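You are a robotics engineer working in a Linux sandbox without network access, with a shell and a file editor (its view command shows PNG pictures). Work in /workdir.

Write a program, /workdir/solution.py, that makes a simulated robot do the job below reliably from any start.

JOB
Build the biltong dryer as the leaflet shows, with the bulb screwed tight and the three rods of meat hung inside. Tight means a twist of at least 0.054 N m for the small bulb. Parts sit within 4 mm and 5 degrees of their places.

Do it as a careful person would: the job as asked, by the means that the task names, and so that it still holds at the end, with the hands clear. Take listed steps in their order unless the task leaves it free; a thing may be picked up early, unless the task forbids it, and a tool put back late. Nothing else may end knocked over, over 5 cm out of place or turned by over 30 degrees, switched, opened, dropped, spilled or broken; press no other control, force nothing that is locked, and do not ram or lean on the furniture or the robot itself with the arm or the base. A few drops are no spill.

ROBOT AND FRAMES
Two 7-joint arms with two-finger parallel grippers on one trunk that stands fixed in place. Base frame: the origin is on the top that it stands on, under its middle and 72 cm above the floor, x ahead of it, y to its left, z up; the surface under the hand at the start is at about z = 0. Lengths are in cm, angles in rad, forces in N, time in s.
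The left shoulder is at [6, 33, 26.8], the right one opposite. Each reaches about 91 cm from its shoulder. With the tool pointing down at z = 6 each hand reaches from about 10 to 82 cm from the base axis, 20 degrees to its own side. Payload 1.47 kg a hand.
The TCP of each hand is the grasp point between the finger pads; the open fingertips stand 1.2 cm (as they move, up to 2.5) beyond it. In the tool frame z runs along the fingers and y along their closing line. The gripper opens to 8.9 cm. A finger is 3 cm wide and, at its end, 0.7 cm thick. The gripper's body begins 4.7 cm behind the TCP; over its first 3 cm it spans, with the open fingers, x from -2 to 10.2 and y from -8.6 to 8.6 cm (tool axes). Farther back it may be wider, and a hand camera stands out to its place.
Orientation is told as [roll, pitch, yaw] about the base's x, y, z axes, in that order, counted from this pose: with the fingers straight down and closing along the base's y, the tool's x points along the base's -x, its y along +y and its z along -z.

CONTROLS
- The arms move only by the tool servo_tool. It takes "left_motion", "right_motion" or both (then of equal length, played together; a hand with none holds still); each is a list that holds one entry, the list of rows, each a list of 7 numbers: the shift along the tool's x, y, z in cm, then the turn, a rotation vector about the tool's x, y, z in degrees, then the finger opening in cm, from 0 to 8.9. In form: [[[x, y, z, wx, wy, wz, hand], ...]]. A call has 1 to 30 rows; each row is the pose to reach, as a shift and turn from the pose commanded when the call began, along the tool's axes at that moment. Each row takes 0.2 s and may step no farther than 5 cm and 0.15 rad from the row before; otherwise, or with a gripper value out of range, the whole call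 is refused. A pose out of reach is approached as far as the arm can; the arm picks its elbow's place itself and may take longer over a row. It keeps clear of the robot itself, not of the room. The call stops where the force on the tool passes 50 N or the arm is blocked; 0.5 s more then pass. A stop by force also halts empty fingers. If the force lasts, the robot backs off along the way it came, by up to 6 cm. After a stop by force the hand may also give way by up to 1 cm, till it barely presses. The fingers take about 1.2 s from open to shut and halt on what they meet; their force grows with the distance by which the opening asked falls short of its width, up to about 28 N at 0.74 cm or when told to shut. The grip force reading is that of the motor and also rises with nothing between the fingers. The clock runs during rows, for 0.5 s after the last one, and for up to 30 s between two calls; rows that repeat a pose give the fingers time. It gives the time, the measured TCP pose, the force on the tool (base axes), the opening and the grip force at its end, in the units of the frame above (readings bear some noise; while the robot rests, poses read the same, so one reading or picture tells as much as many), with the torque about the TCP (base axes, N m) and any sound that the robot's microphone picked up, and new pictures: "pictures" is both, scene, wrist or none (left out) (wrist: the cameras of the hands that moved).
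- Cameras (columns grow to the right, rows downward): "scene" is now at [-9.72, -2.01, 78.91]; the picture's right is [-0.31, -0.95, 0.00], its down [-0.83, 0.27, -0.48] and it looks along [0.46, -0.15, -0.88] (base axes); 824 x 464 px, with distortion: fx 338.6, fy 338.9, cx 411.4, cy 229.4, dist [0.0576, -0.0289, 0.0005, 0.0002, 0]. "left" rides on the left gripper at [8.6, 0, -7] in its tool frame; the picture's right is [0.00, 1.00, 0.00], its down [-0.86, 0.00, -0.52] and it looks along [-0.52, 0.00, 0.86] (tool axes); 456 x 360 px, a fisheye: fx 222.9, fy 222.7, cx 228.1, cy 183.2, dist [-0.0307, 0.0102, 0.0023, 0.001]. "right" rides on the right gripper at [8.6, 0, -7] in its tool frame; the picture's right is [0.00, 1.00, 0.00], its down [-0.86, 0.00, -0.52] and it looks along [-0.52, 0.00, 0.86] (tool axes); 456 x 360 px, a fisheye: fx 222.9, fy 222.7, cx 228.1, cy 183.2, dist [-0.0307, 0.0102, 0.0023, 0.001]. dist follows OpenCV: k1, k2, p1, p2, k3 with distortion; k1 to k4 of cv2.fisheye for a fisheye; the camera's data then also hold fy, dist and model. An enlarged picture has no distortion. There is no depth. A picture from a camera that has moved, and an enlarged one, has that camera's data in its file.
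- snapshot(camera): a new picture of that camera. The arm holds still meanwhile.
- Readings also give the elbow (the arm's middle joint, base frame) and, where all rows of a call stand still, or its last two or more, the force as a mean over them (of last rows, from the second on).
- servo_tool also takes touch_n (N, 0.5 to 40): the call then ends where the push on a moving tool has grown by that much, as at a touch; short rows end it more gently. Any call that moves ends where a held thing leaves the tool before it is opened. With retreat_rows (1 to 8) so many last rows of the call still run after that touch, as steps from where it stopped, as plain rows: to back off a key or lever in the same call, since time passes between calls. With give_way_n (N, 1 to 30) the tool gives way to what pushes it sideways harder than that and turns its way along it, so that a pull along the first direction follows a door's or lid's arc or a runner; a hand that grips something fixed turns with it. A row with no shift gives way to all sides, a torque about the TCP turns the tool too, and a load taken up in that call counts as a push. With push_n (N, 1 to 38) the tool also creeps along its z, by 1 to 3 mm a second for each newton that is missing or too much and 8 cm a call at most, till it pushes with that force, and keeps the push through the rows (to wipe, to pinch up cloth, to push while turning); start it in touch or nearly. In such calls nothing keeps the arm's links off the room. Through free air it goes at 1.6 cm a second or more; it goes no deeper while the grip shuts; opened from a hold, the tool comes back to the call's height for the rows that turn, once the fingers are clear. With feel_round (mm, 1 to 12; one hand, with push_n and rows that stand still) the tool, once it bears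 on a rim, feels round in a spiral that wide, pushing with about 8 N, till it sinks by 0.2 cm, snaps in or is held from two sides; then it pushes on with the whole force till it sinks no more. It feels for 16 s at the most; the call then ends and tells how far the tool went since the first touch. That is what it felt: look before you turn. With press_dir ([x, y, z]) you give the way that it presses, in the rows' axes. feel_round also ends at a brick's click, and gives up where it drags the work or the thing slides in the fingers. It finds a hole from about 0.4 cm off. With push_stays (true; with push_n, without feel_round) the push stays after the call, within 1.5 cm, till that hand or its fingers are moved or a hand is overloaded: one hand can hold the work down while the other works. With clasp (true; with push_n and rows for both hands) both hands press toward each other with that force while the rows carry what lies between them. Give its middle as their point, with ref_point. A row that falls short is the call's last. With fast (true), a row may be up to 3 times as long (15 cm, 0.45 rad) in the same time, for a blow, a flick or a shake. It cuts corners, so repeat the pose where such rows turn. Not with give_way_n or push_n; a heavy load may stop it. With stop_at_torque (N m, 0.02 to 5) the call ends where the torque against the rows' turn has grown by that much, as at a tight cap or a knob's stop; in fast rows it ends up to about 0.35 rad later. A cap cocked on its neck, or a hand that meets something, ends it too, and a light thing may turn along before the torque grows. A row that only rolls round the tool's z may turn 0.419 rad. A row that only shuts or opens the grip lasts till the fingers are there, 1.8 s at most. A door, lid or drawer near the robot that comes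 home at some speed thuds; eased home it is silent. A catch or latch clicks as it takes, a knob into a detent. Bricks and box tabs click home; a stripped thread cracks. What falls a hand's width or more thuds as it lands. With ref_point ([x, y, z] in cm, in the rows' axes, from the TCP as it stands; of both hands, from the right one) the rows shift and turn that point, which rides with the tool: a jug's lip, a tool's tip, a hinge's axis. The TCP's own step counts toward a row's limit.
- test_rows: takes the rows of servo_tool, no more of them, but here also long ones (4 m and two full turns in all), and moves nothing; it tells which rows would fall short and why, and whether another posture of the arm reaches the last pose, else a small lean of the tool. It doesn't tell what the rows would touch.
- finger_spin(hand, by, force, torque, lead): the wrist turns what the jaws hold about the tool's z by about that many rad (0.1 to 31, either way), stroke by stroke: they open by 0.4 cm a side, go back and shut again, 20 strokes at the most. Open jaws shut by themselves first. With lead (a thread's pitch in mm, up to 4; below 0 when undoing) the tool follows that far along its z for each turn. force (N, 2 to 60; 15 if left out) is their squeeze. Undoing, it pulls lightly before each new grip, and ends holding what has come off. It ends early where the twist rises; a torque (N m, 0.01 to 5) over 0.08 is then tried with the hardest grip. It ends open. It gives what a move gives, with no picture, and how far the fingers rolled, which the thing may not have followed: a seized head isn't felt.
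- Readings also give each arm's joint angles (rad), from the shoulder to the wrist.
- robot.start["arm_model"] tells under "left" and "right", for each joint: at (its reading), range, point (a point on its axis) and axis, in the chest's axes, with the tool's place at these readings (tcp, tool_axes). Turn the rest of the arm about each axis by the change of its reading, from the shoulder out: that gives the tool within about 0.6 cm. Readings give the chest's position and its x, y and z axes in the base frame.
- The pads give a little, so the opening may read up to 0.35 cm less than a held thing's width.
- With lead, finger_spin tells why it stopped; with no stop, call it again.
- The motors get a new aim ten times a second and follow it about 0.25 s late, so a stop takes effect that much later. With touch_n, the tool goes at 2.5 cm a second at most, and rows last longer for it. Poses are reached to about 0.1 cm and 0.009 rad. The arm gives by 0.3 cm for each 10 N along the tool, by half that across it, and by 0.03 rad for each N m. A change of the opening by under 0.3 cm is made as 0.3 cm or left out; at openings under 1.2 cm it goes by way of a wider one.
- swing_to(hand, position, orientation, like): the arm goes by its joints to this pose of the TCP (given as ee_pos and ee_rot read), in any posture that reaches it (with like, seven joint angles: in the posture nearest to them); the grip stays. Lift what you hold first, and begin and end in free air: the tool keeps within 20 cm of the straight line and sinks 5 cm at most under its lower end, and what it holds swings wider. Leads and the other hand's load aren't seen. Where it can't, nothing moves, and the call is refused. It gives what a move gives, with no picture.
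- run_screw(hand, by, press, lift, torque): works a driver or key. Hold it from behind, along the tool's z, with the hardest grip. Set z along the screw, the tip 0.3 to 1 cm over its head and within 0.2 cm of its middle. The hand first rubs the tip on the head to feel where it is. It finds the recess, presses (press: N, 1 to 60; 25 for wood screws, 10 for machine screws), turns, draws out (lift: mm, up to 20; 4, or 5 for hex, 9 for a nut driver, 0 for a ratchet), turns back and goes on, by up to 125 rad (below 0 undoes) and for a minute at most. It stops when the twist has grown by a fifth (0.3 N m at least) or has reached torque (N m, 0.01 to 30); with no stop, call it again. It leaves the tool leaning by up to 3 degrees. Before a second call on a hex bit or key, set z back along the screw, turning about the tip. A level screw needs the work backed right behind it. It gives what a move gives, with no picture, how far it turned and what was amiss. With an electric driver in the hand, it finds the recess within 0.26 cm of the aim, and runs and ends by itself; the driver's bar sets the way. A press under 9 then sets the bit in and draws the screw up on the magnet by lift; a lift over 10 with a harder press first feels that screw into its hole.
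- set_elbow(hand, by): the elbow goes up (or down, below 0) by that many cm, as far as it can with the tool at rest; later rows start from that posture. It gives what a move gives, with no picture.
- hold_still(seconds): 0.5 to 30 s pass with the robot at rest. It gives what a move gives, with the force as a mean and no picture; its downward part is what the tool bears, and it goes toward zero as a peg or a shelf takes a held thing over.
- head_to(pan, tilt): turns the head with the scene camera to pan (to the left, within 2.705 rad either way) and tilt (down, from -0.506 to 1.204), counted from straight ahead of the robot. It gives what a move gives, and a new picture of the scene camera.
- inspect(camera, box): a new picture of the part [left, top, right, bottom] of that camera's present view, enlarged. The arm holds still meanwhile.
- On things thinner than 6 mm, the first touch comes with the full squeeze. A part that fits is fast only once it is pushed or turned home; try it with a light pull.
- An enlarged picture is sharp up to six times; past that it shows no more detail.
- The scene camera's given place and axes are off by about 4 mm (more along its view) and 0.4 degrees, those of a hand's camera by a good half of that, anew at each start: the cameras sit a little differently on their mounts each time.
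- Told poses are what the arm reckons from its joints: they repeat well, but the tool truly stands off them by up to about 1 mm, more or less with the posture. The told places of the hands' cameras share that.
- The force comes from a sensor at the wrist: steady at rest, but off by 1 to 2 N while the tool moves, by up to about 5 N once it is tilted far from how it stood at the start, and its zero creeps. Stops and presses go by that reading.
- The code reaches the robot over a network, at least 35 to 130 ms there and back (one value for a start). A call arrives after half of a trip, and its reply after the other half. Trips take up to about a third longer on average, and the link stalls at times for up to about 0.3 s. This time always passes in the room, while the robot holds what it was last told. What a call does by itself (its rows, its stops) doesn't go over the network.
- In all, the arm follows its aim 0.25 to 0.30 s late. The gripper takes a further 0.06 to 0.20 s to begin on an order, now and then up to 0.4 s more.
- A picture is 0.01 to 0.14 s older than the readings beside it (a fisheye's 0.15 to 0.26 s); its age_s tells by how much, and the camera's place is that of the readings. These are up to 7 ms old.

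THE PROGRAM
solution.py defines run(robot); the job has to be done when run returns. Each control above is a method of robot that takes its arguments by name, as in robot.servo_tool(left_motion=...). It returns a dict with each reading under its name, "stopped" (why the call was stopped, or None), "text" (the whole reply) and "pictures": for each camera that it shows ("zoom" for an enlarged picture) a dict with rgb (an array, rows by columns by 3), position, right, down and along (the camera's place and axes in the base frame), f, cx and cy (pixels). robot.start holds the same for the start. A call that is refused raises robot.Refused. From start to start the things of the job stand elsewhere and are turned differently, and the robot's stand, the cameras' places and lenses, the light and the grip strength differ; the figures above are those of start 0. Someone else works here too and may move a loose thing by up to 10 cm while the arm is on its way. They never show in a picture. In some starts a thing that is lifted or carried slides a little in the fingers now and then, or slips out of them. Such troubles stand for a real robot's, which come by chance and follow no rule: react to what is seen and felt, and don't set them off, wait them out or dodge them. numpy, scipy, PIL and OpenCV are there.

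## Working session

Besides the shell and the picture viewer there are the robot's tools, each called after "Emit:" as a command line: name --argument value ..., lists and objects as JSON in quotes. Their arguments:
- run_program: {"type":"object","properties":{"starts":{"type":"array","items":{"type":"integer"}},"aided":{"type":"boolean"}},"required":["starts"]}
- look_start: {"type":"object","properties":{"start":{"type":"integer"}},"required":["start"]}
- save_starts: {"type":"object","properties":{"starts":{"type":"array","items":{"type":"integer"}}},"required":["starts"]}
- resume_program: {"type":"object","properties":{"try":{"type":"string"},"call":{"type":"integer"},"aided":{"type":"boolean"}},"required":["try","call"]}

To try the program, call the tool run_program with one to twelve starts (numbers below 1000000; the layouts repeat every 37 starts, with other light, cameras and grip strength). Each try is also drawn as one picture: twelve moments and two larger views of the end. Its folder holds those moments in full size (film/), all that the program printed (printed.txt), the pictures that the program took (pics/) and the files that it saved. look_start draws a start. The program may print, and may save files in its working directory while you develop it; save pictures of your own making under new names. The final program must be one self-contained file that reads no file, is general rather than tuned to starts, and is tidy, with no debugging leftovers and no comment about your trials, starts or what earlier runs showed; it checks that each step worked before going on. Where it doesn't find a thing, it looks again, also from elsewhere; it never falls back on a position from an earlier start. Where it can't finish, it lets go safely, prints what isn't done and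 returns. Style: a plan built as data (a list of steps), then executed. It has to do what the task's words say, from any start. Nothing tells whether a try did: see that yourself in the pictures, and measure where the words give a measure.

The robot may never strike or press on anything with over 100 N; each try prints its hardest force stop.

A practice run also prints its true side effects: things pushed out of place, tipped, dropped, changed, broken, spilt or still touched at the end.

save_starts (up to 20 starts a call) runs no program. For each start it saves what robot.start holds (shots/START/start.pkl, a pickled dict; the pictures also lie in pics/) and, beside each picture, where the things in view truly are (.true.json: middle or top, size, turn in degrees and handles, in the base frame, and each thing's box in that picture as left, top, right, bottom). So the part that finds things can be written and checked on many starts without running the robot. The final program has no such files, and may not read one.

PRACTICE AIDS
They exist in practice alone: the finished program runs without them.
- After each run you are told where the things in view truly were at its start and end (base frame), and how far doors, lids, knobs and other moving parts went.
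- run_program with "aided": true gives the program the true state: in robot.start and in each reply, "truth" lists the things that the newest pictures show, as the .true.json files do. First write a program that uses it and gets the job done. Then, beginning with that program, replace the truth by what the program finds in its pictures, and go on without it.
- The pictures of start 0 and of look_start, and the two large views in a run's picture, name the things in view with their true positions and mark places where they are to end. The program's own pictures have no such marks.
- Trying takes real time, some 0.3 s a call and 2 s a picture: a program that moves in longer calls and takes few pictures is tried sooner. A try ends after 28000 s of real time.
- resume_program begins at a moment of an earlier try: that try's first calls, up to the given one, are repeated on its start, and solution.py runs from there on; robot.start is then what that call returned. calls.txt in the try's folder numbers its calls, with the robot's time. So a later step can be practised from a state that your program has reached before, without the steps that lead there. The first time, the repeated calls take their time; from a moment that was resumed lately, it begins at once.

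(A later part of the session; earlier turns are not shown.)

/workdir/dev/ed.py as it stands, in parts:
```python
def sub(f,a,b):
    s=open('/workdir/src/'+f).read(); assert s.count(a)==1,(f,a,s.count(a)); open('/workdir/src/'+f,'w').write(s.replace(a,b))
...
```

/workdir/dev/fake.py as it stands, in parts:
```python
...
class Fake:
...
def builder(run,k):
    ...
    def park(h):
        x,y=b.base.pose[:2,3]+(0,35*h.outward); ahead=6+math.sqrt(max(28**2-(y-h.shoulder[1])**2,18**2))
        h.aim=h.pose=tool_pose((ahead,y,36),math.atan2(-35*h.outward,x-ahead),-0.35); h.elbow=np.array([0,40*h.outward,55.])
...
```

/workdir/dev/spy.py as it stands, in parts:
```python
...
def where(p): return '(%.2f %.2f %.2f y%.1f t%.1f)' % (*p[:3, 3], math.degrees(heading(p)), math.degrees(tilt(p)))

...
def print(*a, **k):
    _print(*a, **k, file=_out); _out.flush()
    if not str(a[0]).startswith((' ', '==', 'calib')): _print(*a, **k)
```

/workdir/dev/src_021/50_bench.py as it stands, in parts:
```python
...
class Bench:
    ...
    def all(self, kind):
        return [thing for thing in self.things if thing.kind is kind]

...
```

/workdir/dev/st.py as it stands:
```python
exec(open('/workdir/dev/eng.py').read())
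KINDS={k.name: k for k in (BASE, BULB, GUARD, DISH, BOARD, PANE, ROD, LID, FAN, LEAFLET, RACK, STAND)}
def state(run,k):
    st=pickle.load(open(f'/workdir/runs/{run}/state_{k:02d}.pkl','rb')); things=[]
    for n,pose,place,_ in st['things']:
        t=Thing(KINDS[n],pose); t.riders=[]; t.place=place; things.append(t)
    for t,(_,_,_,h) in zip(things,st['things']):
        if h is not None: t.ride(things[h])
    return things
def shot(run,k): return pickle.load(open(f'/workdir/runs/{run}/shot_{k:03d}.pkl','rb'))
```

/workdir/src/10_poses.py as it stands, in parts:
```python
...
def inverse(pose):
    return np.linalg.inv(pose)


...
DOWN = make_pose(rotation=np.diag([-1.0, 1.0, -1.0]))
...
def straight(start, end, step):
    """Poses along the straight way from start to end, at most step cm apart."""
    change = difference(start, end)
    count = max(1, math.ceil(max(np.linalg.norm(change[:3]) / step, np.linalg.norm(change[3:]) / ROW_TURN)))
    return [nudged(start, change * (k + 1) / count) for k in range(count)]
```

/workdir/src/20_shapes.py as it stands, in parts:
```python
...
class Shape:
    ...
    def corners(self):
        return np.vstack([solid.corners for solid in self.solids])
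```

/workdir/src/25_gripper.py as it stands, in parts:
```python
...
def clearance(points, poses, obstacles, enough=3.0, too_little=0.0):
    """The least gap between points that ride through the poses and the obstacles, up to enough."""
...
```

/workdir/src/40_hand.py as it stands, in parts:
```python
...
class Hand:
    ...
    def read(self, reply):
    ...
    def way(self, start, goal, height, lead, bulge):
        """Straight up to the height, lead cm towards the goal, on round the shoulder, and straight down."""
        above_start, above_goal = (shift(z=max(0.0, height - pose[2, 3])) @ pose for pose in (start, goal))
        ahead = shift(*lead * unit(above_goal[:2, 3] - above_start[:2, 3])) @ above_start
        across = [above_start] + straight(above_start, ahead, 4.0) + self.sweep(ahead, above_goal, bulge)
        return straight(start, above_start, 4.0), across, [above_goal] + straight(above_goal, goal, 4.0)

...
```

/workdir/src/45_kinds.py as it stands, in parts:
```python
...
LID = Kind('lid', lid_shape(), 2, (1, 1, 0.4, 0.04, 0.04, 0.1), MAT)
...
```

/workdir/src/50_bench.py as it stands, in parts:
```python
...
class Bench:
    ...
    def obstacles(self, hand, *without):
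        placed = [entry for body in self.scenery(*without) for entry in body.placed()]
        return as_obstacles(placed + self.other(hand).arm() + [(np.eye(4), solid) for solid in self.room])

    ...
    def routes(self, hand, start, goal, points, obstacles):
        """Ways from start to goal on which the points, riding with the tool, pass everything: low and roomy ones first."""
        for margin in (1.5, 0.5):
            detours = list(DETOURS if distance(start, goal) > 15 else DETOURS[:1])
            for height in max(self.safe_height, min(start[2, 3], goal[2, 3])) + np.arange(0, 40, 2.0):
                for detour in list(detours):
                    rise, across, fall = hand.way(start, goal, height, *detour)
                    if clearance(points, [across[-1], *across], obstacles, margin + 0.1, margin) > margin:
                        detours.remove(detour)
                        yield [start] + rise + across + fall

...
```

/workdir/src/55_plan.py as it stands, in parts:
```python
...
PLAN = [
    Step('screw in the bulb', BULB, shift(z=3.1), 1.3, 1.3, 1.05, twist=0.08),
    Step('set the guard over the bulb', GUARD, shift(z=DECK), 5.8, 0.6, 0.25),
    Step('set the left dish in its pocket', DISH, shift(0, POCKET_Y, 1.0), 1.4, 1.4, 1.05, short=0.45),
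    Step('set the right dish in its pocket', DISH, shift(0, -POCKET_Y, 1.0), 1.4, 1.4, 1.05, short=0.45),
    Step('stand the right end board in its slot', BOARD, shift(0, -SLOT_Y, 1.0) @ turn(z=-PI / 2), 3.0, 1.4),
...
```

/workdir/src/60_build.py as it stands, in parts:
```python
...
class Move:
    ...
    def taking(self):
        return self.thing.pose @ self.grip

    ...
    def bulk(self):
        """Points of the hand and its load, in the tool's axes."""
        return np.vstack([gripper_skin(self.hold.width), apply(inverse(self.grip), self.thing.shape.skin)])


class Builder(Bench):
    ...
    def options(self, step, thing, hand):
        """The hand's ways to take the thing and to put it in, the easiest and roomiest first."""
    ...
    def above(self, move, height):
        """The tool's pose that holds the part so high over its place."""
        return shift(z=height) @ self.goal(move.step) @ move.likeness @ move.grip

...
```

```bash
cd /workdir && cat src/20_shapes.py src/25_gripper.py src/27_kit.py; cat dev/t20.py dev/fake.py dev/z.sh dev/spy.py
```

```text
# ---------------------------------------------------------------- shapes

SIDEWAYS, INWARD, AWAY = (1, 0), (-1, 1), (-1, 0.15)
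WOOD, GREY, BLUE = (-0.5, -0.06), (-0.1, 0.06), (0.0, 0.4)


class Solid:
    """A convex lump, for hiding edges and for keeping clear."""

    def __init__(self, corners, glass=False):
        self.glass = glass
        hull = ConvexHull(np.asarray(corners, float))
        self.planes = np.unique(hull.equations.round(5), axis=0)
        self.corners = hull.points[hull.vertices]
        self.facets = hull.points[hull.simplices]
        self.middle = (hull.min_bound + hull.max_bound) / 2
        self.radius = float(np.linalg.norm(hull.points - self.middle, axis=1).max())

    def gap(self, points):
        return (points @ self.planes[:, :3].T + self.planes[:, 3]).max(axis=-1)

    def hides(self, points, eye):
        at_points = points @ self.planes[:, :3].T + self.planes[:, 3] + 0.02
        at_eye = self.planes[:, :3] @ eye + self.planes[:, 3] + 0.02
        slope = at_eye - at_points
        crossing = -at_points / np.where(np.abs(slope) < 1e-9, 1e-9, slope)
        enters = np.where(slope < 0, crossing, 0).max(axis=1)
        leaves = np.where(slope >= 0, crossing, 1).min(axis=1)
        return (np.maximum(enters, 0) < np.minimum(leaves, 1)) & (at_eye.max() > 0)

    def skin(self, spacing=1.0):
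        points = []
        for a, b, c in self.facets:
            count = math.ceil(max(map(np.linalg.norm, (b - a, c - a, c - b))) / (0.6 * spacing))
            steps = np.array([(i, j) for i in range(count + 1) for j in range(count + 1 - i)]) / count
            points.append(a + steps @ np.array([b - a, c - a]))
        points = np.vstack([self.corners] + points)
        return points[np.unique((points / spacing).round(), axis=0, return_index=True)[1]]


def rectangle(half_x, half_y, z, x=0.0, y=0.0, corner=0.0):
    """The corners of a level rectangle, anticlockwise, rounded off if asked."""
    points = []
    for quarter, (side_x, side_y) in enumerate(((1, 1), (-1, 1), (-1, -1), (1, -1))):
        for angle in (quarter + np.linspace(0, 1, 4 if corner else 1)) * PI / 2:
            points.append((x + side_x * (half_x - corner) + corner * math.cos(angle),
                           y + side_y * (half_y - corner) + corner * math.sin(angle), z))
    return points


def circle(radius, z, count=24):
    return [(radius * math.cos(a), radius * math.sin(a), z) for a in np.arange(count) * 2 * PI / count]


def block(half_x, half_y, low, high, x=0.0, y=0.0, glass=False):
    return Solid(rectangle(half_x, half_y, low, x, y) + rectangle(half_x, half_y, high, x, y), glass)


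class Shape:
    """A part's edges in short pieces, its round surfaces and its solids, in the part's own axes."""

    def __init__(self, piece=0.8):
        self.piece = piece
        self.pieces = np.zeros((0, 9))
        self.cones = []
        self.solids = []
        self.patches = []

    def cut(self, start, end):
        count = max(1, round(np.linalg.norm(np.subtract(end, start)) / self.piece))
        half = np.subtract(end, start) / count / 2
        return np.array([np.r_[start + half * (2 * k + 1), half] for k in range(count)])

    def line(self, start, end, facing=(0, 0, 0)):
        """An edge; with facing, it shows only from that side."""
        self.pieces = np.vstack([self.pieces, [np.r_[row, unit(facing)] for row in self.cut(start, end)]])

    def loop(self, points, facing=None):
        """A closed edge; facing is (outward, upward) for a level, anticlockwise one."""
        for start, end in zip(points, points[1:] + points[:1]):
            outward = unit(np.cross(np.subtract(end, start), (0, 0, 1)))
            self.line(start, end, facing[0] * outward + (0, 0, facing[1]) if facing else (0, 0, 0))

    def ring(self, radius, z, facing=None):
        self.loop(circle(radius * 1.008, z, 24 if radius > 1 else 12), facing)

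    def box(self, half_x, half_y, low, high, x=0.0, y=0.0):
        lower, upper = rectangle(half_x, half_y, low, x, y), rectangle(half_x, half_y, high, x, y)
        self.loop(lower, SIDEWAYS)
        self.loop(upper)
        for start, end in zip(lower, upper):
            self.line(start, end)
        self.solids.append(Solid(lower + upper))

    def lathe(self, *profile, frame=np.eye(4)):
        """A convex round body about the frame's z, from (radius, z) pairs."""
        self.cones += [(frame, *pair) for pair in zip(profile, profile[1:])]
        self.solids.append(Solid(apply(frame, [point for radius, z in profile for point in circle(radius, z, 20)])))

    def paint(self, tint, points):
        """Points of the upper side whose colour lies in that range from warm to cool."""
        self.patches += [(tint, point) for point in points]

    def include(self, other, pose):
        pieces = (other.pieces.reshape(-1, 3) @ pose[:3, :3].T).reshape(-1, 9)
        self.pieces = np.vstack([self.pieces, pieces + np.r_[pose[:3, 3], np.zeros(6)]])
        self.cones += [(pose @ frame, *ends) for frame, *ends in other.cones]
        self.patches += [(tint, apply(pose, point)) for tint, point in other.patches]
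        self.solids += [Solid(apply(pose, solid.corners), solid.glass) for solid in other.solids]

    def edges(self, eye):
        """Middles and half spans of the pieces and outlines that face an eye."""
        facing = self.pieces[:, 6:]
        shows = ((unit(eye - self.pieces[:, :3]) * facing).sum(axis=1) > 0.12) | ~facing.any(axis=1)
        found = [self.pieces[shows, :6]]
        for frame, (r0, z0), (r1, z1) in self.cones:
            x, y, z = apply(inverse(frame), eye)
            cosine = (r0 + (r1 - r0) * (z - z0) / (z1 - z0)) / max(math.hypot(x, y), 1e-6)
            for side in (-1, 1) if abs(cosine) < 1 else ():
                spoke = frame @ turn(z=math.atan2(y, x) + side * math.acos(cosine))
                found.append(self.cut(*apply(spoke, [(r0, 0, z0), (r1, 0, z1)])))
        found = np.vstack(found)
        return found[:, :3], found[:, 3:]

    def skin(self):
        return np.vstack([solid.skin() for solid in self.solids])

    def corners(self):
        return np.vstack([solid.corners for solid in self.solids])

def prism(half_x, outline):
    """A solid from an outline in y and z."""
    return Solid([(x, y, z) for x in (-half_x, half_x) for y, z in outline])


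def finger_reach(opening):
    """How far the fingertips stand beyond the TCP."""
    return math.sqrt(5.5 ** 2 - (opening / 2 - 0.9) ** 2) - 3.0


@functools.cache
def gripper_solids(opening):
    """The two pads, then the rest of the hand, in the tool's axes."""
    pad, tip = opening / 2, finger_reach(opening)
    solids = [prism(1.55, [(side * (pad + y), tip + z) for y, z in ((0, 0), (0.7, 0), (0.8, -3.8), (0, -3.8))])
              for side in (-1, 1)]
    for side in (-1, 1):
        rib = ((0.7, -0.6), (1.2, -1.3), (1.8, -3.7), (3.3, -5.8), (0.7, -5.8))
        elbow = ((pad + 0.5, tip - 4.2), (pad + 3.3, tip - 5.8), (pad + 4.1, tip - 7.6), (4.0, -10.0), (1.5, -7.6))
        solids += [prism(0.8, [(side * (pad + y), tip + z) for y, z in rib]), prism(1.5, [(side * y, z) for y, z in elbow])]
    solids.append(Solid(rectangle(2.2, 3.5, -4.7) + rectangle(2.6, 5.5, -8) + rectangle(3.8, 5.5, -15, corner=2)))
    solids.append(block(1.15, 1.5, -11.9, -8.1, x=-4.55))
    solids.append(block(1.6, 1.6, -9.6, -5.6, x=9.0))
    solids.append(block(3.5, 1.6, -13, -9, x=6.5))
    solids.append(Solid(circle(5, -15, 12) + circle(5.5, -28, 12)))
    return solids


@functools.cache
def gripper_skin(opening):
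    solids = gripper_solids(opening)
    return np.vstack([solid.skin(0.5) for solid in solids[:3] + solids[4:5]] + [solid.skin(1.2) for solid in solids[3:]])


def clearance(points, poses, obstacles, enough=3.0, too_little=0.0):
    """The least gap between points that ride through the poses and the obstacles, up to enough."""
    least = enough
    for pose in poses:
        moved = apply(pose, points)
        low, high = moved.min(axis=0), moved.max(axis=0)
        for place, solid, bounds in obstacles:
            if (bounds[0] - least < high).all() and (bounds[1] + least > low).all():
                near = moved[((moved > bounds[0] - least) & (moved < bounds[1] + least)).all(axis=1)]
                if len(near):
                    least = min(least, solid.gap(apply(place, near)).min())
        if least < too_little:
            break
    return least


def as_obstacles(placed):
    corners = [apply(pose, solid.corners) for pose, solid in placed]
    return [(inverse(pose), solid, (points.min(axis=0), points.max(axis=0))) for (pose, solid), points in zip(placed, corners)]

# ---------------------------------------------------------------- the kit's parts, each standing on z = 0

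MAT = 0.7
DECK = 2.4
POCKET_Y, SLOT_Y, GROOVE, NOTCH = 6.8, 11.51, 5.5, 3.2
BOARD_TOP, NOTCH_DEPTH = 14.8, 1.4


def base_shape():
    shape = Shape(1.0)
    shape.box(7.58, 13.4, 0.1, DECK)
    shape.solids = [block(7.58, 13.4, 0, DECK - 0.25)]
    for side in (-1, 1):
        for y, half_x, half_y in ((POCKET_Y, 4.575, 2.875), (SLOT_Y, 6.55, 0.635)):
            shape.loop(rectangle(half_x + 0.2, half_y + 0.2, DECK, y=side * y))
            shape.loop(rectangle(half_x, half_y, DECK - 0.22, y=side * y), INWARD)
    shape.lathe((2.22, DECK), (2.22, 2.8), (2.08, 3.0))
    shape.lathe((1.3, 3.0), (1.3, 4.4))
    for radius, z, facing in ((2.22, DECK, SIDEWAYS), (2.22, 2.8, None), (1.3, 4.4, None), (0.84, 4.4, None)):
        shape.ring(radius, z, facing)
    shape.paint(WOOD, rectangle(6, 2, DECK))
    shape.paint(GREY, circle(1.6, DECK + 0.6, 4))
    return shape


def bulb_shape():
    shape = Shape(0.4)
    shape.lathe((0.25, 0), (0.68, 0.3), (0.68, 1.35))
    shape.lathe((0.88, 1.35), (1.28, 2.05), (1.28, 3.85), (0.63, 4.9))
    for radius, z, facing in ((1.28, 2.05, SIDEWAYS), (1.28, 3.85, AWAY), (0.63, 4.9, (-1, -0.3))):
        shape.ring(radius, z, facing)
    shape.paint(GREY, circle(0.7, 4.0, 4))
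    return shape


def guard_shape():
    shape = Shape(0.7)
    shape.lathe((2.57, 0), (2.57, 6.1), (2.28, 6.6))
    for radius, z, facing in ((2.57, 0.1, SIDEWAYS), (2.57, 1.2, SIDEWAYS), (2.57, 5.62, SIDEWAYS), (2.28, 6.6, None)):
        shape.ring(radius, z, facing)
    shape.paint(GREY, circle(1.5, 6.6, 6))
    return shape


def dish_shape():
    shape = Shape(0.8)
    shape.loop(rectangle(4.5, 2.8, 0.4, corner=0.78), SIDEWAYS)
    shape.loop(rectangle(4.5, 2.8, 2.6, corner=0.78))
    shape.loop(rectangle(4.3, 2.6, 2.6, corner=0.58))
    shape.paint(GREY, rectangle(3.5, 1.8, 2.6) + rectangle(1.2, 1.8, 2.6))
    shape.solids = [block(4.3, 2.6, 0, 0.2), block(4.3, 2.6, 0.2, 2.6, glass=True)]
    for side in (-1, 1):
        shape.solids += [block(4.2, 0.1, 0, 2.6, y=side * 2.7), block(0.1, 2.5, 0, 2.6, x=side * 4.4)]
    return shape


def board_shape():
    """Its grooves face -x."""
    shape, top, seat = Shape(0.7), BOARD_TOP, BOARD_TOP - NOTCH_DEPTH
    for side in (-1, 1):
        inner, near, far, end = (side * y for y in (NOTCH + 0.74, GROOVE - 0.185, GROOVE + 0.185, 6.48))
        shape.loop([(0.6, inner, top), (0.6, end, top), (-0.6, end, top), (-0.6, far, top), (-0.06, far, top),
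                    (-0.06, near, top), (-0.6, near, top), (-0.6, inner, top)])
        shape.loop(rectangle(0.6, NOTCH / 2 - 0.74, top, y=side * NOTCH / 2))
        shape.solids += [block(0.6, NOTCH / 2 - 0.74, seat, top, y=side * NOTCH / 2),
                         block(0.6, abs(end - inner) / 2, seat, top, y=(end + inner) / 2)]
        for y in (near, far):
            shape.line((-0.6, y, 0), (-0.6, y, top), (-1, 0, 0))
        x = side * 0.6
        for y in (-6.48, 6.48):
            shape.line((x, y, 0), (x, y, top))
        for y in (-NOTCH, 0, NOTCH):
            notch = [(x, y + across, z) for across, z in ((-0.74, top), (-0.46, top - 0.45), (-0.46, seat),
                                                          (0.46, seat), (0.46, top - 0.45), (0.74, top))]
            for start, stop in zip(notch, notch[1:]):
                shape.line(start, stop, (side, 0, 0))
    shape.loop(rectangle(0.6, 6.48, 0), SIDEWAYS)
    shape.solids.append(block(0.6, 6.48, 0, seat))
    shape.paint(WOOD, [(0, y, top) for y in (-4.8, -1.6, 1.6, 4.8)])
    return shape


def pane_shape():
    shape = Shape(1.0)
    shape.box(0.4, 10.66, 11.92, 13.4)
    for side in (-1, 1):
        for y, half in ((10.66, 0.4), (11.35, 0.15)):
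            for x in np.linspace(-half, half, 5)[:-1]:
                shape.line((x, side * y, 13.4), (x + half / 2, side * y, 13.4))
        for x in (-0.15, 0.15):
            shape.line((x, side * 11.35, 0), (x, side * 11.35, 13.4), (0, side, 0))
        shape.line((0, side * 11.35, 0), (0, side * 11.35, 13.4), (0, -side, 0))
    shape.line((0, -11.35, 0), (0, 11.35, 0), (0, 0, 1))
    shape.paint(WOOD, [(0, y, 13.4) for y in (-9, -3, 3, 9)])
    shape.solids.append(block(0.15, 11.35, 0, 13.4, glass=True))
    return shape


ROD_AXIS = 9.6


def rod_shape():
    shape, frame = Shape(1.0), shift(z=ROD_AXIS) @ turn(x=PI / 2)
    shape.lathe((0.4, -12), (0.4, 12), frame=frame)
    for side in (-1, 1):
        for radius, y in ((0.4, 12), (0.5, 8.4), (0.5, 5.3)):
            shape.loop(list(apply(frame, circle(radius, side * y, 8))))
        shape.solids += [block(0.45, 0.95, 0, 8.0, y=side * y) for y in (5.3, 8.4)]
    shape.paint(GREY, [(0, y, ROD_AXIS) for y in (-9, -3, 3, 9)])
    return shape


def lid_shape():
    shape = Shape(1.0)
    shape.box(7.4, 13.0, 0, 1.6)
    shape.lathe((2.75, 1.6), (2.75, 3.2))
    for radius, z, facing in ((2.75, 1.6, SIDEWAYS), (2.75, 3.2, None), (2.33, 3.2, None)):
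        shape.ring(radius, z, facing)
    shape.paint(WOOD, rectangle(6, 11, 1.6) + rectangle(5, 4, 1.6))
    shape.paint((-0.1, 0.4), circle(2.2, 3.2, 8))
    return shape


def fan_shape():
    shape = Shape(0.7)
    shape.lathe((2.15, 0), (2.15, 1.35))
    shape.lathe((2.79, 1.35), (2.79, 2.85), (2.6, 3.0))
    for radius, z, facing in ((2.15, 0, SIDEWAYS), (2.79, 1.35, SIDEWAYS), (2.79, 2.82, AWAY)):
        shape.ring(radius, z, facing)
    for radius in (2.42, 1.83, 1.4, 0.96, 0.57):
        shape.ring(radius, 3.0)
    shape.paint((-0.1, 0.15), circle(1.5, 3.0, 6))
    return shape


def rack_shape():
    shape = Shape(1.5)
    shape.box(16.3, 13.8, 0, MAT)
    shape.box(8.4, 12.7, MAT, 3.1, x=7.9)
    shape.solids.append(block(1.2, 1.2, MAT, 2.1, x=-4.4, y=-4.0))
    shape.paint(BLUE, rectangle(6, 12, MAT, x=-8) + rectangle(2, 6, MAT, x=-8) + rectangle(5, 10, 3.1, x=8))
    return shape


def stand_shape():
    shape = Shape(1.5)
    shape.box(16.1, 13.4, 0, MAT)
    for side in (-1, 1):
        shape.box(6.0, 0.6, MAT, 14.2, x=9.2, y=side * SLOT_Y)
    shape.paint(BLUE, rectangle(2.1, SLOT_Y, 14.2, x=9.2) + rectangle(5, 1.5, MAT, x=9.2) + rectangle(6, 9, MAT, x=-4))
    return shape


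def leaflet_shape():
    shape = Shape(2.0)
    face = [(-9.6, 21.1, 0.2), (-9.6, -21.1, 0.2), (5.7, -21.1, 26.5), (5.7, 21.1, 26.5)]
    shape.loop(face)
    shape.paint(GREY, [(0.58 * z - 9.6, y, z) for z in (2, 13, 24) for y in range(-19, 20, 4)])
    shape.solids.append(Solid(face + rectangle(9.6, 21.1, 0)))
    return shape
exec(open('/workdir/dev/fake.py').read())
import time
for run in sys.argv[1:]:
  for k in range(13):
    try: b=builder(run,k)
    except FileNotFoundError: break
    step=PLAN[k]; th=next(t for t in b.all(step.kind) if t.place is None); t=time.time()
    m=b.choose(step,th); h=m.hand
    c=next(b.ways(h,m.hover,gripper_skin(m.hold.opening),b.obstacles(h)))
    g=next(b.routes(h,m.taking,b.above(m,step.entry+1.2),m.bulk(),b.obstacles(h,th)))
    print(run,k,th.kind.name,h.side,'%.1fs'%(time.time()-t),'coming',len(c),'top %.0f'%max(p[2,3] for p in c),'going',len(g),'bottom max %.1f'%max((p@inverse(m.grip))[2,3] for p in g), 'maxstep %.1f %.2f'%(max(distance(p,q) for p,q in zip(g,g[1:])),max(np.linalg.norm(difference(p,q)[3:]) for p,q in zip(g,g[1:]))))
exec(open('/workdir/dev/st.py').read())
def say(*a): pass
class Fake:
    Refused=RuntimeError
    def test_rows(s,**k): return {'text':'every row is in reach'}
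def builder(run,k):
    st=pickle.load(open(f'/workdir/runs/{run}/state_{k:02d}.pkl','rb')); r=Fake(); r.start=st['start']; b=Builder(r)
    b.things=state(run,k); b.base=b.all(BASE)[0]; b.room=[Solid(c) for c in st['room']]
    for c, m in zip((b.scene, b.hands[0].camera, b.hands[1].camera), st['mounts']): c.mount.pose = m; c.mount.doubt(FIXED)
    for h,(aim,op,rep) in zip(b.hands,st['hands']): h.aim,h.opening=aim,op; h.read(rep)
    b.safe_height=0.0
    def park(h):
        x,y=b.base.pose[:2,3]+(0,35*h.outward); ahead=6+math.sqrt(max(28**2-(y-h.shoulder[1])**2,18**2))
        h.aim=h.pose=tool_pose((ahead,y,36),math.atan2(-35*h.outward,x-ahead),-0.35); h.elbow=np.array([0,40*h.outward,55.])
    b.park=park
    return b
#!/bin/bash
# step build: z.sh FIRST LAST [run folder to resume from]
cd /workdir; python3 -c "import sys;print(open('dev/body.py').read()%($1,$2,'$3'))" | dev/y.sh
if [ -n "$3" ]; then python3 -c "import pickle;print('resume at call',pickle.load(open('runs/$3/state_%02d.pkl'%$1,'rb'))['calls'])"; fi


import pickle as _pickle
_LOG = []
_take = Camera.take
def _spy_take(self, points=None, screens=()):
    p = _take(self, points, screens)
    _LOG.append(dict(camera=self.name, data={k: v for k, v in p.data.items()}, tag=_TAG[0], mount=self.mount.pose.copy(),
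                     screens=[(a,b.corners) for a,b in screens], hands={h.side: (h.pose.copy(), h.width) for h in _HANDS}))
    with open('shot_%03d.pkl' % len(_LOG), 'wb') as f: _pickle.dump(_LOG[-1], f)
    p.number = len(_LOG)
    return p
Camera.take = _spy_take
_HANDS = []; _TAG = ['']
_init = Hand.__init__
def _spy_init(self, *a):
    _init(self, *a); _HANDS[:] = [h for h in _HANDS if h.side != self.side] + [self]
Hand.__init__ = _spy_init
np.set_printoptions(precision=3, suppress=True, linewidth=200)
def say(h, tag=''):
    r = h.reply; s = h.side
    print(tag, r['time_s'], r[s + '_ee_pos'], 'F', r[s + '_contact_force'], 'T', r[s + '_ft_torque'], 'w', h.width, (r['stopped'] or '').split('): ')[-1][:40],
          [str(v)[:200] for k, v in r.items() if 'reach' in k] or '', h.joints if any('reach' in k for k in r) else '')
def where(p): return '(%.2f %.2f %.2f y%.1f t%.1f)' % (*p[:3, 3], math.degrees(heading(p)), math.degrees(tilt(p)))

_out = open('log.txt', 'w')
_print = print
def print(*a, **k):
    _print(*a, **k, file=_out); _out.flush()
    if not str(a[0]).startswith((' ', '==', 'calib')): _print(*a, **k)
```

```bash
cd /workdir && cat dev/ed.py && python3 - <<'E'
exec(open('dev/ed.py').read())
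sub('src/50_bench.py',"""                    if clearance(points, [across[-1], *across], obstacles, margin + 0.1, margin) > margin:
                        detours.remove(detour)""","""                    tested = [across[-1], *across[bool(detour[0]):]]
                    if clearance(points, tested, obstacles, margin + 0.1, margin) > margin:
                        detours.remove(detour)""")
sub('src/40_hand.py',"straight(above_start, ahead, 4.0)","straight(above_start, ahead, 2.0)")
E
dev/z.sh 0 13; time python3 dev/t20.py 022_start22 022_start16 022_start35 021_start13
```

```text
def sub(f,a,b):
    s=open('/workdir/src/'+f).read(); assert s.count(a)==1,(f,a,s.count(a)); open('/workdir/src/'+f,'w').write(s.replace(a,b))
def span(f,a,b,new):
    s=open('/workdir/src/'+f).read(); assert s.count(a)==1,(f,a,s.count(a)); i=s.index(a); j=s.index(b,i) if b else len(s); open('/workdir/src/'+f,'w').write(s[:i]+new+s[j:])
022_start22 0 bulb left 0.5s coming 38 top 36 going 21 bottom max 6.7 maxstep 3.8 0.04
022_start22 1 guard left 0.6s coming 18 top 17 going 20 bottom max 9.7 maxstep 3.9 0.04
022_start22 2 dish left 0.5s coming 36 top 17 going 55 bottom max 10.4 maxstep 3.4 0.13
022_start22 3 dish left 0.6s coming 36 top 15 going 37 bottom max 12.7 maxstep 4.0 0.08
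022_start22 4 end board left 0.6s coming 22 top 23 going 31 bottom max 16.6 maxstep 3.8 0.08
022_start22 5 end board left 0.5s coming 24 top 24 going 25 bottom max 16.6 maxstep 3.8 0.12
022_start22 6 pane left 0.4s coming 19 top 25 going 21 bottom max 18.6 maxstep 3.9 0.00
022_start22 7 pane left 0.3s coming 18 top 24 going 22 bottom max 18.5 maxstep 3.9 0.00
022_start22 8 rod right 0.5s coming 31 top 36 going 20 bottom max 17.5 maxstep 3.9 0.00
022_start22 9 rod right 0.5s coming 31 top 25 going 34 bottom max 19.8 maxstep 4.0 0.13
022_start22 10 rod right 0.5s coming 20 top 25 going 23 bottom max 17.6 maxstep 3.8 0.00
   option refused right True (23.36 -57.40 4.20 y83.8 t2.4)
   option refused right True (23.36 -57.40 4.20 y23.8 t2.4)
   option refused right True (23.36 -57.40 4.20 y53.8 t2.4)
   option refused right True (23.36 -57.40 4.20 y68.8 t2.4)
   option refused right True (23.36 -57.40 4.20 y38.8 t2.4)
   option refused right True (23.36 -57.40 4.20 y-156.2 t2.4)
   option refused right True (23.36 -57.40 4.20 y-171.2 t2.4)
   option refused right True (23.36 -57.40 4.20 y8.8 t2.4)
   option refused right True (23.36 -57.40 4.20 y98.8 t2.4)
   option refused right True (23.36 -57.40 4.20 y173.8 t2.4)
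   option refused right True (23.36 -57.40 4.20 y113.8 t2.4)
   option refused right True (23.36 -57.40 4.20 y158.8 t2.4)
   option refused right True (23.36 -57.40 4.20 y128.8 t2.4)
   option refused right True (23.36 -57.40 4.20 y143.8 t2.4)
   option refused right True (23.36 -57.40 4.20 y-141.2 t2.4)
   option refused right True (23.36 -57.40 4.20 y-126.2 t2.4)
   option refused right True (23.36 -57.40 4.20 y-111.2 t2.4)
   option refused right True (23.36 -57.40 4.20 y-6.2 t2.4)
   option refused right True (23.34 -57.41 4.52 y38.9 t17.2)
   option refused right True (23.34 -57.41 4.52 y-156.2 t12.5)
   option refused right True (23.34 -57.41 4.52 y23.8 t12.5)
   option refused right True (23.34 -57.41 4.52 y-156.2 t17.3)
   option refused right True (23.34 -57.41 4.52 y23.8 t17.3)
   option refused right True (23.34 -57.41 4.52 y38.8 t12.6)
   option refused right True (23.34 -57.41 4.52 y53.7 t12.8)
   option refused right True (23.34 -57.41 4.52 y68.6 t13.2)
   option refused right True (23.34 -57.41 4.52 y-171.3 t17.2)
   option refused right True (23.34 -57.41 4.52 y8.7 t17.2)
   option refused right True (23.34 -57.41 4.52 y-171.1 t12.6)
   option refused right True (23.34 -57.41 4.52 y8.9 t12.6)
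   option refused right True (23.34 -57.41 4.52 y174.0 t13.0)
   option refused right True (23.34 -57.41 4.52 y144.1 t14.0)
   option refused right True (23.34 -57.41 4.52 y159.1 t13.4)
   option refused right True (23.34 -57.41 4.52 y173.7 t16.9)
   option refused right True (23.36 -57.40 4.20 y-96.2 t2.4)
   option refused right True (23.34 -57.41 4.52 y-126.3 t12.8)
   option refused right True (23.34 -57.41 4.52 y-141.2 t12.6)
   option refused right True (23.34 -57.41 4.52 y-141.1 t17.2)
   option refused right True (23.34 -57.41 4.52 y-111.4 t13.2)
   option refused right True (23.36 -57.40 4.20 y-21.2 t2.4)Traceback (most recent call last):
  File "<stdin>", line 2, in <module>
  File "<string>", line 2, in sub
FileNotFoundError: [Errno 2] No such file or directory: '/workdir/src/src/50_bench.py'
Traceback (most recent call last):
  File "/workdir/dev/t20.py", line 8, in <module>
    m=b.choose(step,th); h=m.hand
  File "/workdir/src/60_build.py", line 105, in choose
    raise GiveUp(f'neither hand can take the {thing.kind.name} to its place')
GiveUp: neither hand can take the lid to its place

real	0m22.746s
user	0m22.645s
sys	0m0.149s
```

```bash
cd /workdir && python3 - <<'E'
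exec(open('dev/ed.py').read())
sub('50_bench.py',"""                    if clearance(points, [across[-1], *across], obstacles, margin + 0.1, margin) > margin:
                        detours.remove(detour)""","""                    tested = [across[-1], *across[bool(detour[0]):]]
                    if clearance(points, tested, obstacles, margin + 0.1, margin) > margin:
                        detours.remove(detour)""")
sub('40_hand.py',"straight(above_start, ahead, 4.0)","straight(above_start, ahead, 2.0)")
E
dev/z.sh 0 13; time python3 dev/t20.py 022_start22 022_start16 022_start35 021_start13 2>&1 | grep -v "option refused" | cut -c1-110
```

```text
022_start22 0 bulb left 0.7s coming 38 top 36 going 21 bottom max 6.7 maxstep 3.8 0.04
022_start22 1 guard left 1.0s coming 18 top 17 going 20 bottom max 9.7 maxstep 3.9 0.04
022_start22 2 dish left 0.7s coming 36 top 17 going 55 bottom max 10.4 maxstep 3.4 0.13
022_start22 3 dish left 0.9s coming 36 top 15 going 37 bottom max 12.7 maxstep 4.0 0.08
022_start22 4 end board left 0.7s coming 22 top 23 going 31 bottom max 16.6 maxstep 3.8 0.08
022_start22 5 end board left 0.5s coming 24 top 24 going 25 bottom max 16.6 maxstep 3.8 0.12
022_start22 6 pane left 0.4s coming 19 top 25 going 21 bottom max 18.6 maxstep 3.9 0.00
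022_start22 7 pane left 0.3s coming 18 top 24 going 22 bottom max 18.5 maxstep 3.9 0.00
022_start22 8 rod right 0.5s coming 31 top 36 going 20 bottom max 17.5 maxstep 3.9 0.00
022_start22 9 rod right 0.5s coming 31 top 25 going 34 bottom max 19.8 maxstep 4.0 0.13
022_start22 10 rod right 0.5s coming 20 top 25 going 23 bottom max 17.6 maxstep 3.8 0.00
022_start22 11 lid right 1.4s coming 31 top 25 going 32 bottom max 18.2 maxstep 3.6 0.13
022_start22 12 fan left 1.9s coming 27 top 36 going 21 bottom max 20.5 maxstep 4.0 0.05
022_start16 0 bulb left 0.7s coming 42 top 36 going 21 bottom max 6.7 maxstep 3.8 0.02
022_start16 1 guard left 1.3s coming 48 top 17 going 30 bottom max 10.4 maxstep 3.8 0.06
022_start16 2 dish left 0.4s coming 18 top 17 going 25 bottom max 4.6 maxstep 3.8 0.01
022_start16 3 dish left 1.0s coming 24 top 14 going 40 bottom max 16.1 maxstep 4.0 0.12
022_start35 0 bulb left 0.8s coming 38 top 36 going 21 bottom max 6.8 maxstep 3.9 0.04
022_start35 1 guard left 2.8s coming 37 top 22 going 29 bottom max 17.9 maxstep 3.9 0.05
022_start35 2 dish left 0.3s coming 24 top 17 going 23 bottom max 10.0 maxstep 3.3 0.13
022_start35 3 dish left 1.0s coming 30 top 14 going 39 bottom max 18.2 maxstep 3.9 0.12
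022_start35 4 end board left 0.5s coming 22 top 23 going 31 bottom max 16.6 maxstep 3.9 0.08
021_start13 0 bulb left 0.7s coming 39 top 36 going 26 bottom max 6.7 maxstep 3.9 0.03
021_start13 1 guard left 1.9s coming 26 top 17 going 14 bottom max 9.9 maxstep 3.4 0.04
021_start13 2 dish left 0.5s coming 23 top 17 going 26 bottom max 6.5 maxstep 3.9 0.00
021_start13 3 dish left 0.6s coming 29 top 14 going 37 bottom max 11.0 maxstep 3.8 0.07
021_start13 4 end board left 0.6s coming 22 top 23 going 31 bottom max 16.5 maxstep 3.9 0.08
021_start13 5 end board left 0.3s coming 19 top 24 going 26 bottom max 18.6 maxstep 3.6 0.12
021_start13 6 pane left 0.3s coming 23 top 25 going 22 bottom max 18.6 maxstep 3.8 0.00
021_start13 7 pane left 0.3s coming 18 top 25 going 23 bottom max 18.6 maxstep 3.8 0.00
021_start13 8 rod right 0.3s coming 31 top 36 going 21 bottom max 17.6 maxstep 3.7 0.00
021_start13 9 rod right 0.6s coming 31 top 25 going 35 bottom max 20.0 maxstep 3.2 0.13
021_start13 10 rod right 0.5s coming 21 top 25 going 23 bottom max 17.7 maxstep 3.8 0.00
Traceback (most recent call last):
  File "/workdir/dev/t20.py", line 8, in <module>
    m=b.choose(step,th); h=m.hand
  File "/workdir/src/60_build.py", line 105, in choose
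    raise GiveUp(f'neither hand can take the {thing.kind.name} to its place')
GiveUp: neither hand can take the lid to its place
real	0m52.891s
user	0m52.823s
sys	0m0.197s
```

```bash
cd /workdir && tail -30 runs/021_start13/log.txt | cut -c1-200; cat > /tmp/t.py <<'E'
exec(open('/workdir/dev/fake.py').read())
b=builder('021_start13',11)
step=PLAN[11]; th=b.all(LID)[0]
print(where(th.pose), th.corners[:,1].min(), [s.corners[:,1].max() for s in b.room])
for t in b.things: print(t.kind.name, where(t.pose))
h=b.hands[1]; b.park(b.hands[0])
ops=b.options(step,th,h); print(len(ops))
for m in ops[:3]:
    print(where(m.taking@inverse(DOWN)))
    obs=b.obstacles(h,th)
    for height in (5,10,20,30):
        for det in DETOURS:
            rise,across,fall=h.way(m.taking,b.above(m,step.entry+1.2),height,*det)
            print(height,det,[round(clearance(m.bulk(),[p],obs,2.0),1) for p in across])
    break
E
python3 /tmp/t.py
```

```text
   option refused right False (28.27 -60.19 5.10 y-133.8 t27.5)
   option refused right False (28.27 -60.19 5.10 y-148.7 t27.4)
   option refused right False (28.27 -60.19 5.10 y90.7 t28.5)
   option refused right False (28.27 -60.19 5.10 y-119.0 t27.7)
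   option refused right False (28.28 -60.19 4.94 y-89.0 t13.7)
   option refused right False (28.27 -60.19 5.10 y-104.1 t28.0)
   option refused right False (28.27 -60.19 5.10 y150.7 t30.9)
   option refused right False (28.27 -60.19 5.10 y105.7 t29.1)
   option refused right False (28.27 -60.19 5.10 y-163.5 t27.6)
   option refused right False (28.28 -60.19 4.94 y-74.0 t14.3)
   option refused right False (28.27 -60.19 5.10 y135.6 t30.3)
   option refused right False (28.27 -60.19 5.10 y120.6 t29.7)
   option refused right False (28.27 -60.19 5.10 y75.9 t28.0)
   option refused right False (28.28 -60.19 4.94 y-29.0 t16.0)
   option refused right False (28.27 -60.19 5.10 y-89.3 t28.5)
   option refused right False (28.28 -60.19 4.94 y136.0 t15.5)
   option refused right False (28.27 -60.19 5.10 y61.0 t27.7)
   option refused right False (28.27 -60.19 5.10 y165.8 t31.4)
   option refused right False (28.27 -60.19 5.10 y31.3 t27.4)
   option refused right False (28.27 -60.19 5.10 y46.2 t27.5)
   option refused right False (28.29 -60.18 4.62 y-148.7 t2.4)
   option refused right False (28.29 -60.18 4.62 y31.3 t2.4)
   option refused right False (28.27 -60.19 5.10 y16.5 t27.6)
   option refused right False (28.28 -60.19 4.94 y-163.6 t12.7)
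   option refused right False (28.28 -60.19 4.94 y16.4 t12.7)
   option refused right False (28.27 -60.19 5.10 y-29.3 t30.9)
   option refused right False (28.27 -60.19 5.10 y-74.3 t29.1)
   option refused right False (28.27 -60.19 5.10 y-14.2 t31.4)
   option refused right False (28.28 -60.19 4.94 y46.2 t12.6)
GIVE UP 11 neither hand can take the lid to its place
(28.42 -60.09 0.66 y1.3 t2.4) -73.27750782225371 [np.float64(200.0), np.float64(-68.41598481792116)]
base (31.12 -13.52 0.08 y-0.0 t2.6)
rack (38.21 24.57 -0.17 y-0.6 t0.2)
bulb (31.16 -13.42 3.09 y-29.8 t2.7)
pane (36.52 -13.55 2.57 y-0.3 t2.6)
pane (25.62 -13.51 2.49 y-0.0 t2.6)
end board (31.20 -2.04 1.09 y89.9 t2.6)
end board (31.16 -25.05 1.10 y-90.1 t2.6)
rod stand (38.91 -50.90 0.09 y-1.5 t0.1)
rod (34.39 -13.35 5.37 y0.0 t2.6)
rod (28.01 -13.50 5.28 y-179.7 t2.6)
rod (31.16 -13.48 5.25 y-0.3 t0.1)
leaflet (55.95 -12.31 0.03 y1.8 t0.0)
lid (28.42 -60.09 0.66 y1.3 t2.4)
fan (34.62 39.21 0.48 y0.0 t16.6)
dish (31.25 -6.68 1.02 y-0.1 t2.6)
dish (31.09 -20.18 1.10 y179.9 t2.6)
guard (31.14 -13.38 2.20 y-15.1 t2.6)
58
(28.29 -60.18 4.62 y-118.7 t2.4)
5 (0, 0) [np.float64(-2.6), np.float64(-2.6), np.float64(-2.3), np.float64(0.6), np.float64(-0.3), np.float64(-0.5), np.float64(-0.5), np.float64(-0.4), np.float64(-0.6), np.float64(-0.6), np.float64(-0.5), np.float64(-0.5), np.float64(-0.6), np.float64(-0.4), np.float64(-0.4), np.float64(0.1), np.float64(1.2)]
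5 (0, -7) [np.float64(-2.6), np.float64(-2.6), np.float64(-1.5), np.float64(1.8), 2.0, 2.0, 2.0, 2.0, np.float64(-0.2), np.float64(-0.6), np.float64(-0.5), np.float64(-0.5), np.float64(-0.5), np.float64(-0.6), np.float64(-0.5), np.float64(-0.5), np.float64(0.2), np.float64(1.2)]
5 (0, -14) [np.float64(-2.6), np.float64(-2.6), np.float64(-1.2), np.float64(1.5), 2.0, 2.0, 2.0, 2.0, np.float64(1.0), np.float64(-0.6), np.float64(-0.3), np.float64(-0.5), np.float64(-0.6), np.float64(-0.6), np.float64(-0.6), np.float64(-0.4), np.float64(-0.5), np.float64(-0.3), np.float64(-0.4), np.float64(0.3), np.float64(1.2)]
5 (10, 0) [np.float64(-2.6), np.float64(-2.5), np.float64(-0.9), np.float64(-0.2), np.float64(-0.2), np.float64(-0.3), np.float64(1.1), 2.0, np.float64(1.0), np.float64(-0.1), np.float64(-0.6), np.float64(-0.6), np.float64(-0.5), np.float64(-0.6), np.float64(-0.5), np.float64(-0.3), np.float64(-0.2), np.float64(1.2)]
5 (0, 8) [np.float64(-2.6), np.float64(-2.6), np.float64(-3.4), np.float64(-2.4), np.float64(-0.6), np.float64(-0.6), np.float64(-0.6), np.float64(-0.6), np.float64(-0.9), np.float64(-1.9), np.float64(-2.2), np.float64(-2.0), np.float64(-1.5), np.float64(-0.5), np.float64(-0.4), np.float64(-0.5), np.float64(-0.5), np.float64(-0.2), np.float64(-0.4), np.float64(0.3), np.float64(1.2)]
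10 (0, 0) [np.float64(-4.9), np.float64(-4.9), np.float64(-2.1), np.float64(0.8), np.float64(-0.4), np.float64(-0.4), np.float64(-0.4), np.float64(-0.4), np.float64(-0.6), np.float64(-0.5), np.float64(-0.4), np.float64(-0.5), np.float64(-0.3), np.float64(-0.3), np.float64(0.4), np.float64(1.2)]
10 (0, -7) [np.float64(-4.9), np.float64(-4.9), np.float64(-1.5), np.float64(1.9), 2.0, 2.0, 2.0, 2.0, np.float64(-0.2), np.float64(-0.6), np.float64(-0.5), np.float64(-0.5), np.float64(-0.5), np.float64(-0.6), np.float64(-0.3), np.float64(-0.1), np.float64(0.5), np.float64(1.2)]
10 (0, -14) [np.float64(-4.9), np.float64(-4.9), np.float64(-1.2), 2.0, 2.0, 2.0, 2.0, 2.0, np.float64(1.0), np.float64(-0.6), np.float64(-0.3), np.float64(-0.5), np.float64(-0.6), np.float64(-0.6), np.float64(-0.5), np.float64(-0.3), np.float64(-0.4), np.float64(-0.4), np.float64(0.0), np.float64(0.6), np.float64(1.2)]
10 (10, 0) [np.float64(-4.9), np.float64(-2.9), np.float64(-0.9), np.float64(1.1), 2.0, 2.0, 2.0, 2.0, np.float64(0.6), np.float64(-0.6), np.float64(-0.4), np.float64(-0.5), np.float64(-0.4), np.float64(-0.3), np.float64(-0.5), np.float64(0.2), np.float64(1.2)]
10 (0, 8) [np.float64(-4.9), np.float64(-4.9), np.float64(-3.8), np.float64(-2.4), np.float64(-0.6), np.float64(-0.6), np.float64(-0.6), np.float64(-0.6), np.float64(-0.6), np.float64(-0.6), np.float64(-0.9), np.float64(-0.9), np.float64(-0.6), np.float64(-0.6), np.float64(-0.3), np.float64(-0.3), np.float64(-0.4), np.float64(-0.4), np.float64(-0.0), np.float64(0.6), np.float64(1.2)]
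20 (0, 0) [np.float64(-4.9), np.float64(-4.9), np.float64(-2.1), np.float64(1.0), np.float64(1.9), np.float64(1.9), 2.0, np.float64(1.8), np.float64(0.7), np.float64(0.7), np.float64(0.8), np.float64(0.8), np.float64(0.9), np.float64(1.0), np.float64(1.1), np.float64(1.2)]
20 (0, -7) [np.float64(-4.9), np.float64(-4.9), np.float64(-1.2), 2.0, 2.0, 2.0, 2.0, np.float64(1.4), np.float64(0.7), np.float64(0.8), np.float64(0.8), np.float64(0.9), np.float64(0.9), np.float64(1.0), np.float64(1.0), np.float64(1.1), np.float64(1.2)]
20 (0, -14) [np.float64(-4.9), np.float64(-4.9), np.float64(-1.0), 2.0, 2.0, 2.0, 2.0, 2.0, np.float64(0.7), np.float64(0.8), np.float64(0.8), np.float64(0.8), np.float64(0.9), np.float64(0.9), np.float64(1.0), np.float64(1.0), np.float64(1.0), np.float64(1.1), np.float64(1.1), np.float64(1.2)]
20 (10, 0) [np.float64(-4.9), np.float64(-2.9), np.float64(-0.9), np.float64(1.1), 2.0, 2.0, 2.0, 2.0, 2.0, np.float64(0.6), np.float64(0.7), np.float64(0.7), np.float64(0.8), np.float64(0.9), np.float64(1.0), np.float64(1.1), np.float64(1.2)]
20 (0, 8) [np.float64(-4.9), np.float64(-4.9), np.float64(-3.8), np.float64(-2.4), np.float64(-0.6), np.float64(1.5), np.float64(1.8), np.float64(1.8), 2.0, 2.0, np.float64(1.8), np.float64(1.5), np.float64(1.7), np.float64(1.3), np.float64(0.9), np.float64(0.8), np.float64(0.9), np.float64(0.9), np.float64(1.0), np.float64(1.1), np.float64(1.2)]
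30 (0, 0) [np.float64(-4.9), np.float64(-4.9), np.float64(-2.1), np.float64(1.0), 2.0, 2.0, 2.0, 2.0, 2.0, 2.0, 2.0, 2.0, 2.0, 2.0, 2.0, 2.0]
30 (0, -7) [np.float64(-4.9), np.float64(-4.9), np.float64(-1.2), 2.0, 2.0, 2.0, 2.0, 2.0, 2.0, 2.0, 2.0, 2.0, 2.0, 2.0, 2.0, 2.0, 2.0]
30 (0, -14) [np.float64(-4.9), np.float64(-4.9), np.float64(-1.0), 2.0, 2.0, 2.0, 2.0, 2.0, 2.0, 2.0, 2.0, 2.0, 2.0, 2.0, 2.0, 2.0, 2.0, 2.0, 2.0, 2.0]
30 (10, 0) [np.float64(-4.9), np.float64(-2.9), np.float64(-0.9), np.float64(1.1), 2.0, 2.0, 2.0, 2.0, 2.0, 2.0, 2.0, 2.0, 2.0, 2.0, 2.0, 2.0, 2.0]
30 (0, 8) [np.float64(-4.9), np.float64(-4.9), np.float64(-3.8), np.float64(-2.4), np.float64(-0.6), np.float64(1.5), 2.0, 2.0, 2.0, 2.0, 2.0, 2.0, 2.0, 2.0, 2.0, 2.0, 2.0, 2.0, 2.0, 2.0, 2.0]
```

```bash
cd /workdir && cat dev/y.sh dev/body.py && dev/z.sh 0 13 && grep -n "ATTEMPTS" solution.py && cp -r src dev/src_024
```

```text
#!/bin/bash
# experiment build: y.sh < body
cd /workdir; cat src/*.py dev/spy.py - > solution.py; python3 -m py_compile solution.py
FIRST, LAST, STATE = %s, %s, %r
class _Counter:
    def __init__(s, robot): s._r = robot; s.n = 0; s.start = robot.start; s.Refused = robot.Refused
    def __getattr__(s, k):
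        f = getattr(s._r, k)
        def g(**kw):
            s.n += 1; return f(**kw)
        return g
def _dump(b, name):
    import sys
    ids = {id(t): k for k, t in enumerate(b.things)}
    st = dict(things=[(t.kind.name, t.pose, t.place, ids.get(id(t.holder))) for t in b.things], room=[s.corners for s in b.room], calls=b.robot.n, start=b.robot.start, told=b.scene.told,
              mounts=[c.mount.pose for c in (b.scene, b.hands[0].camera, b.hands[1].camera)], hands=[(h.aim, h.opening, h.reply) for h in b.hands])
    _pickle.dump(st, open(name, 'wb'))
def _load(robot, name):
    st = _pickle.load(open(name, 'rb')); robot.start = st['start']; robot.n = st['calls']; b = Builder(robot)
    kinds = {k.name: k for k in (BASE, BULB, GUARD, DISH, BOARD, PANE, ROD, LID, FAN, LEAFLET, RACK, STAND)}
    for n, pose, place, _ in st['things']:
        t = Thing(kinds[n], pose); t.riders = []; t.place = place; b.things.append(t)
    for t, (_, _, _, h) in zip(b.things, st['things']):
        if h is not None: t.ride(b.things[h])
    b.base = b.all(BASE)[0]; b.room = [Solid(c) for c in st['room']]
    for c, m in zip((b.scene, b.hands[0].camera, b.hands[1].camera), st['mounts']): c.mount.pose = m; c.mount.doubt(FIXED)
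    for h, (aim, op, rep) in zip(b.hands, st['hands']): h.aim, h.opening = aim, op; h.read(rep)
    b.safe_height = 0.0; b.scene.told = st.get('told', b.scene.told)
    return b
def run(robot):
    import time
    robot = _Counter(robot)
    if STATE: b = _load(robot, '/workdir/runs/' + STATE + '/state_%%02d.pkl' %% FIRST)
    else:
        b = Builder(robot); b.survey()
        for t in b.things: print(' ',t.kind.name, where(t.pose))
    for k in range(FIRST, LAST):
        _dump(b, 'state_%%02d.pkl' %% k); print('== step', k, PLAN[k].name, 'calls', robot.n, 'cpu %%.0f' %% time.process_time()); _TAG[0] = str(k)
        try: b.perform(PLAN[k])
        except GiveUp as e: print('GIVE UP', k, e); b.stand_back(); return
    _dump(b, 'state_%%02d.pkl' %% LAST); print('== end calls', robot.n)
    if LAST == len(PLAN): b.stand_back()
1250:ATTEMPTS = 6
1559:        for _ in range(ATTEMPTS):
```

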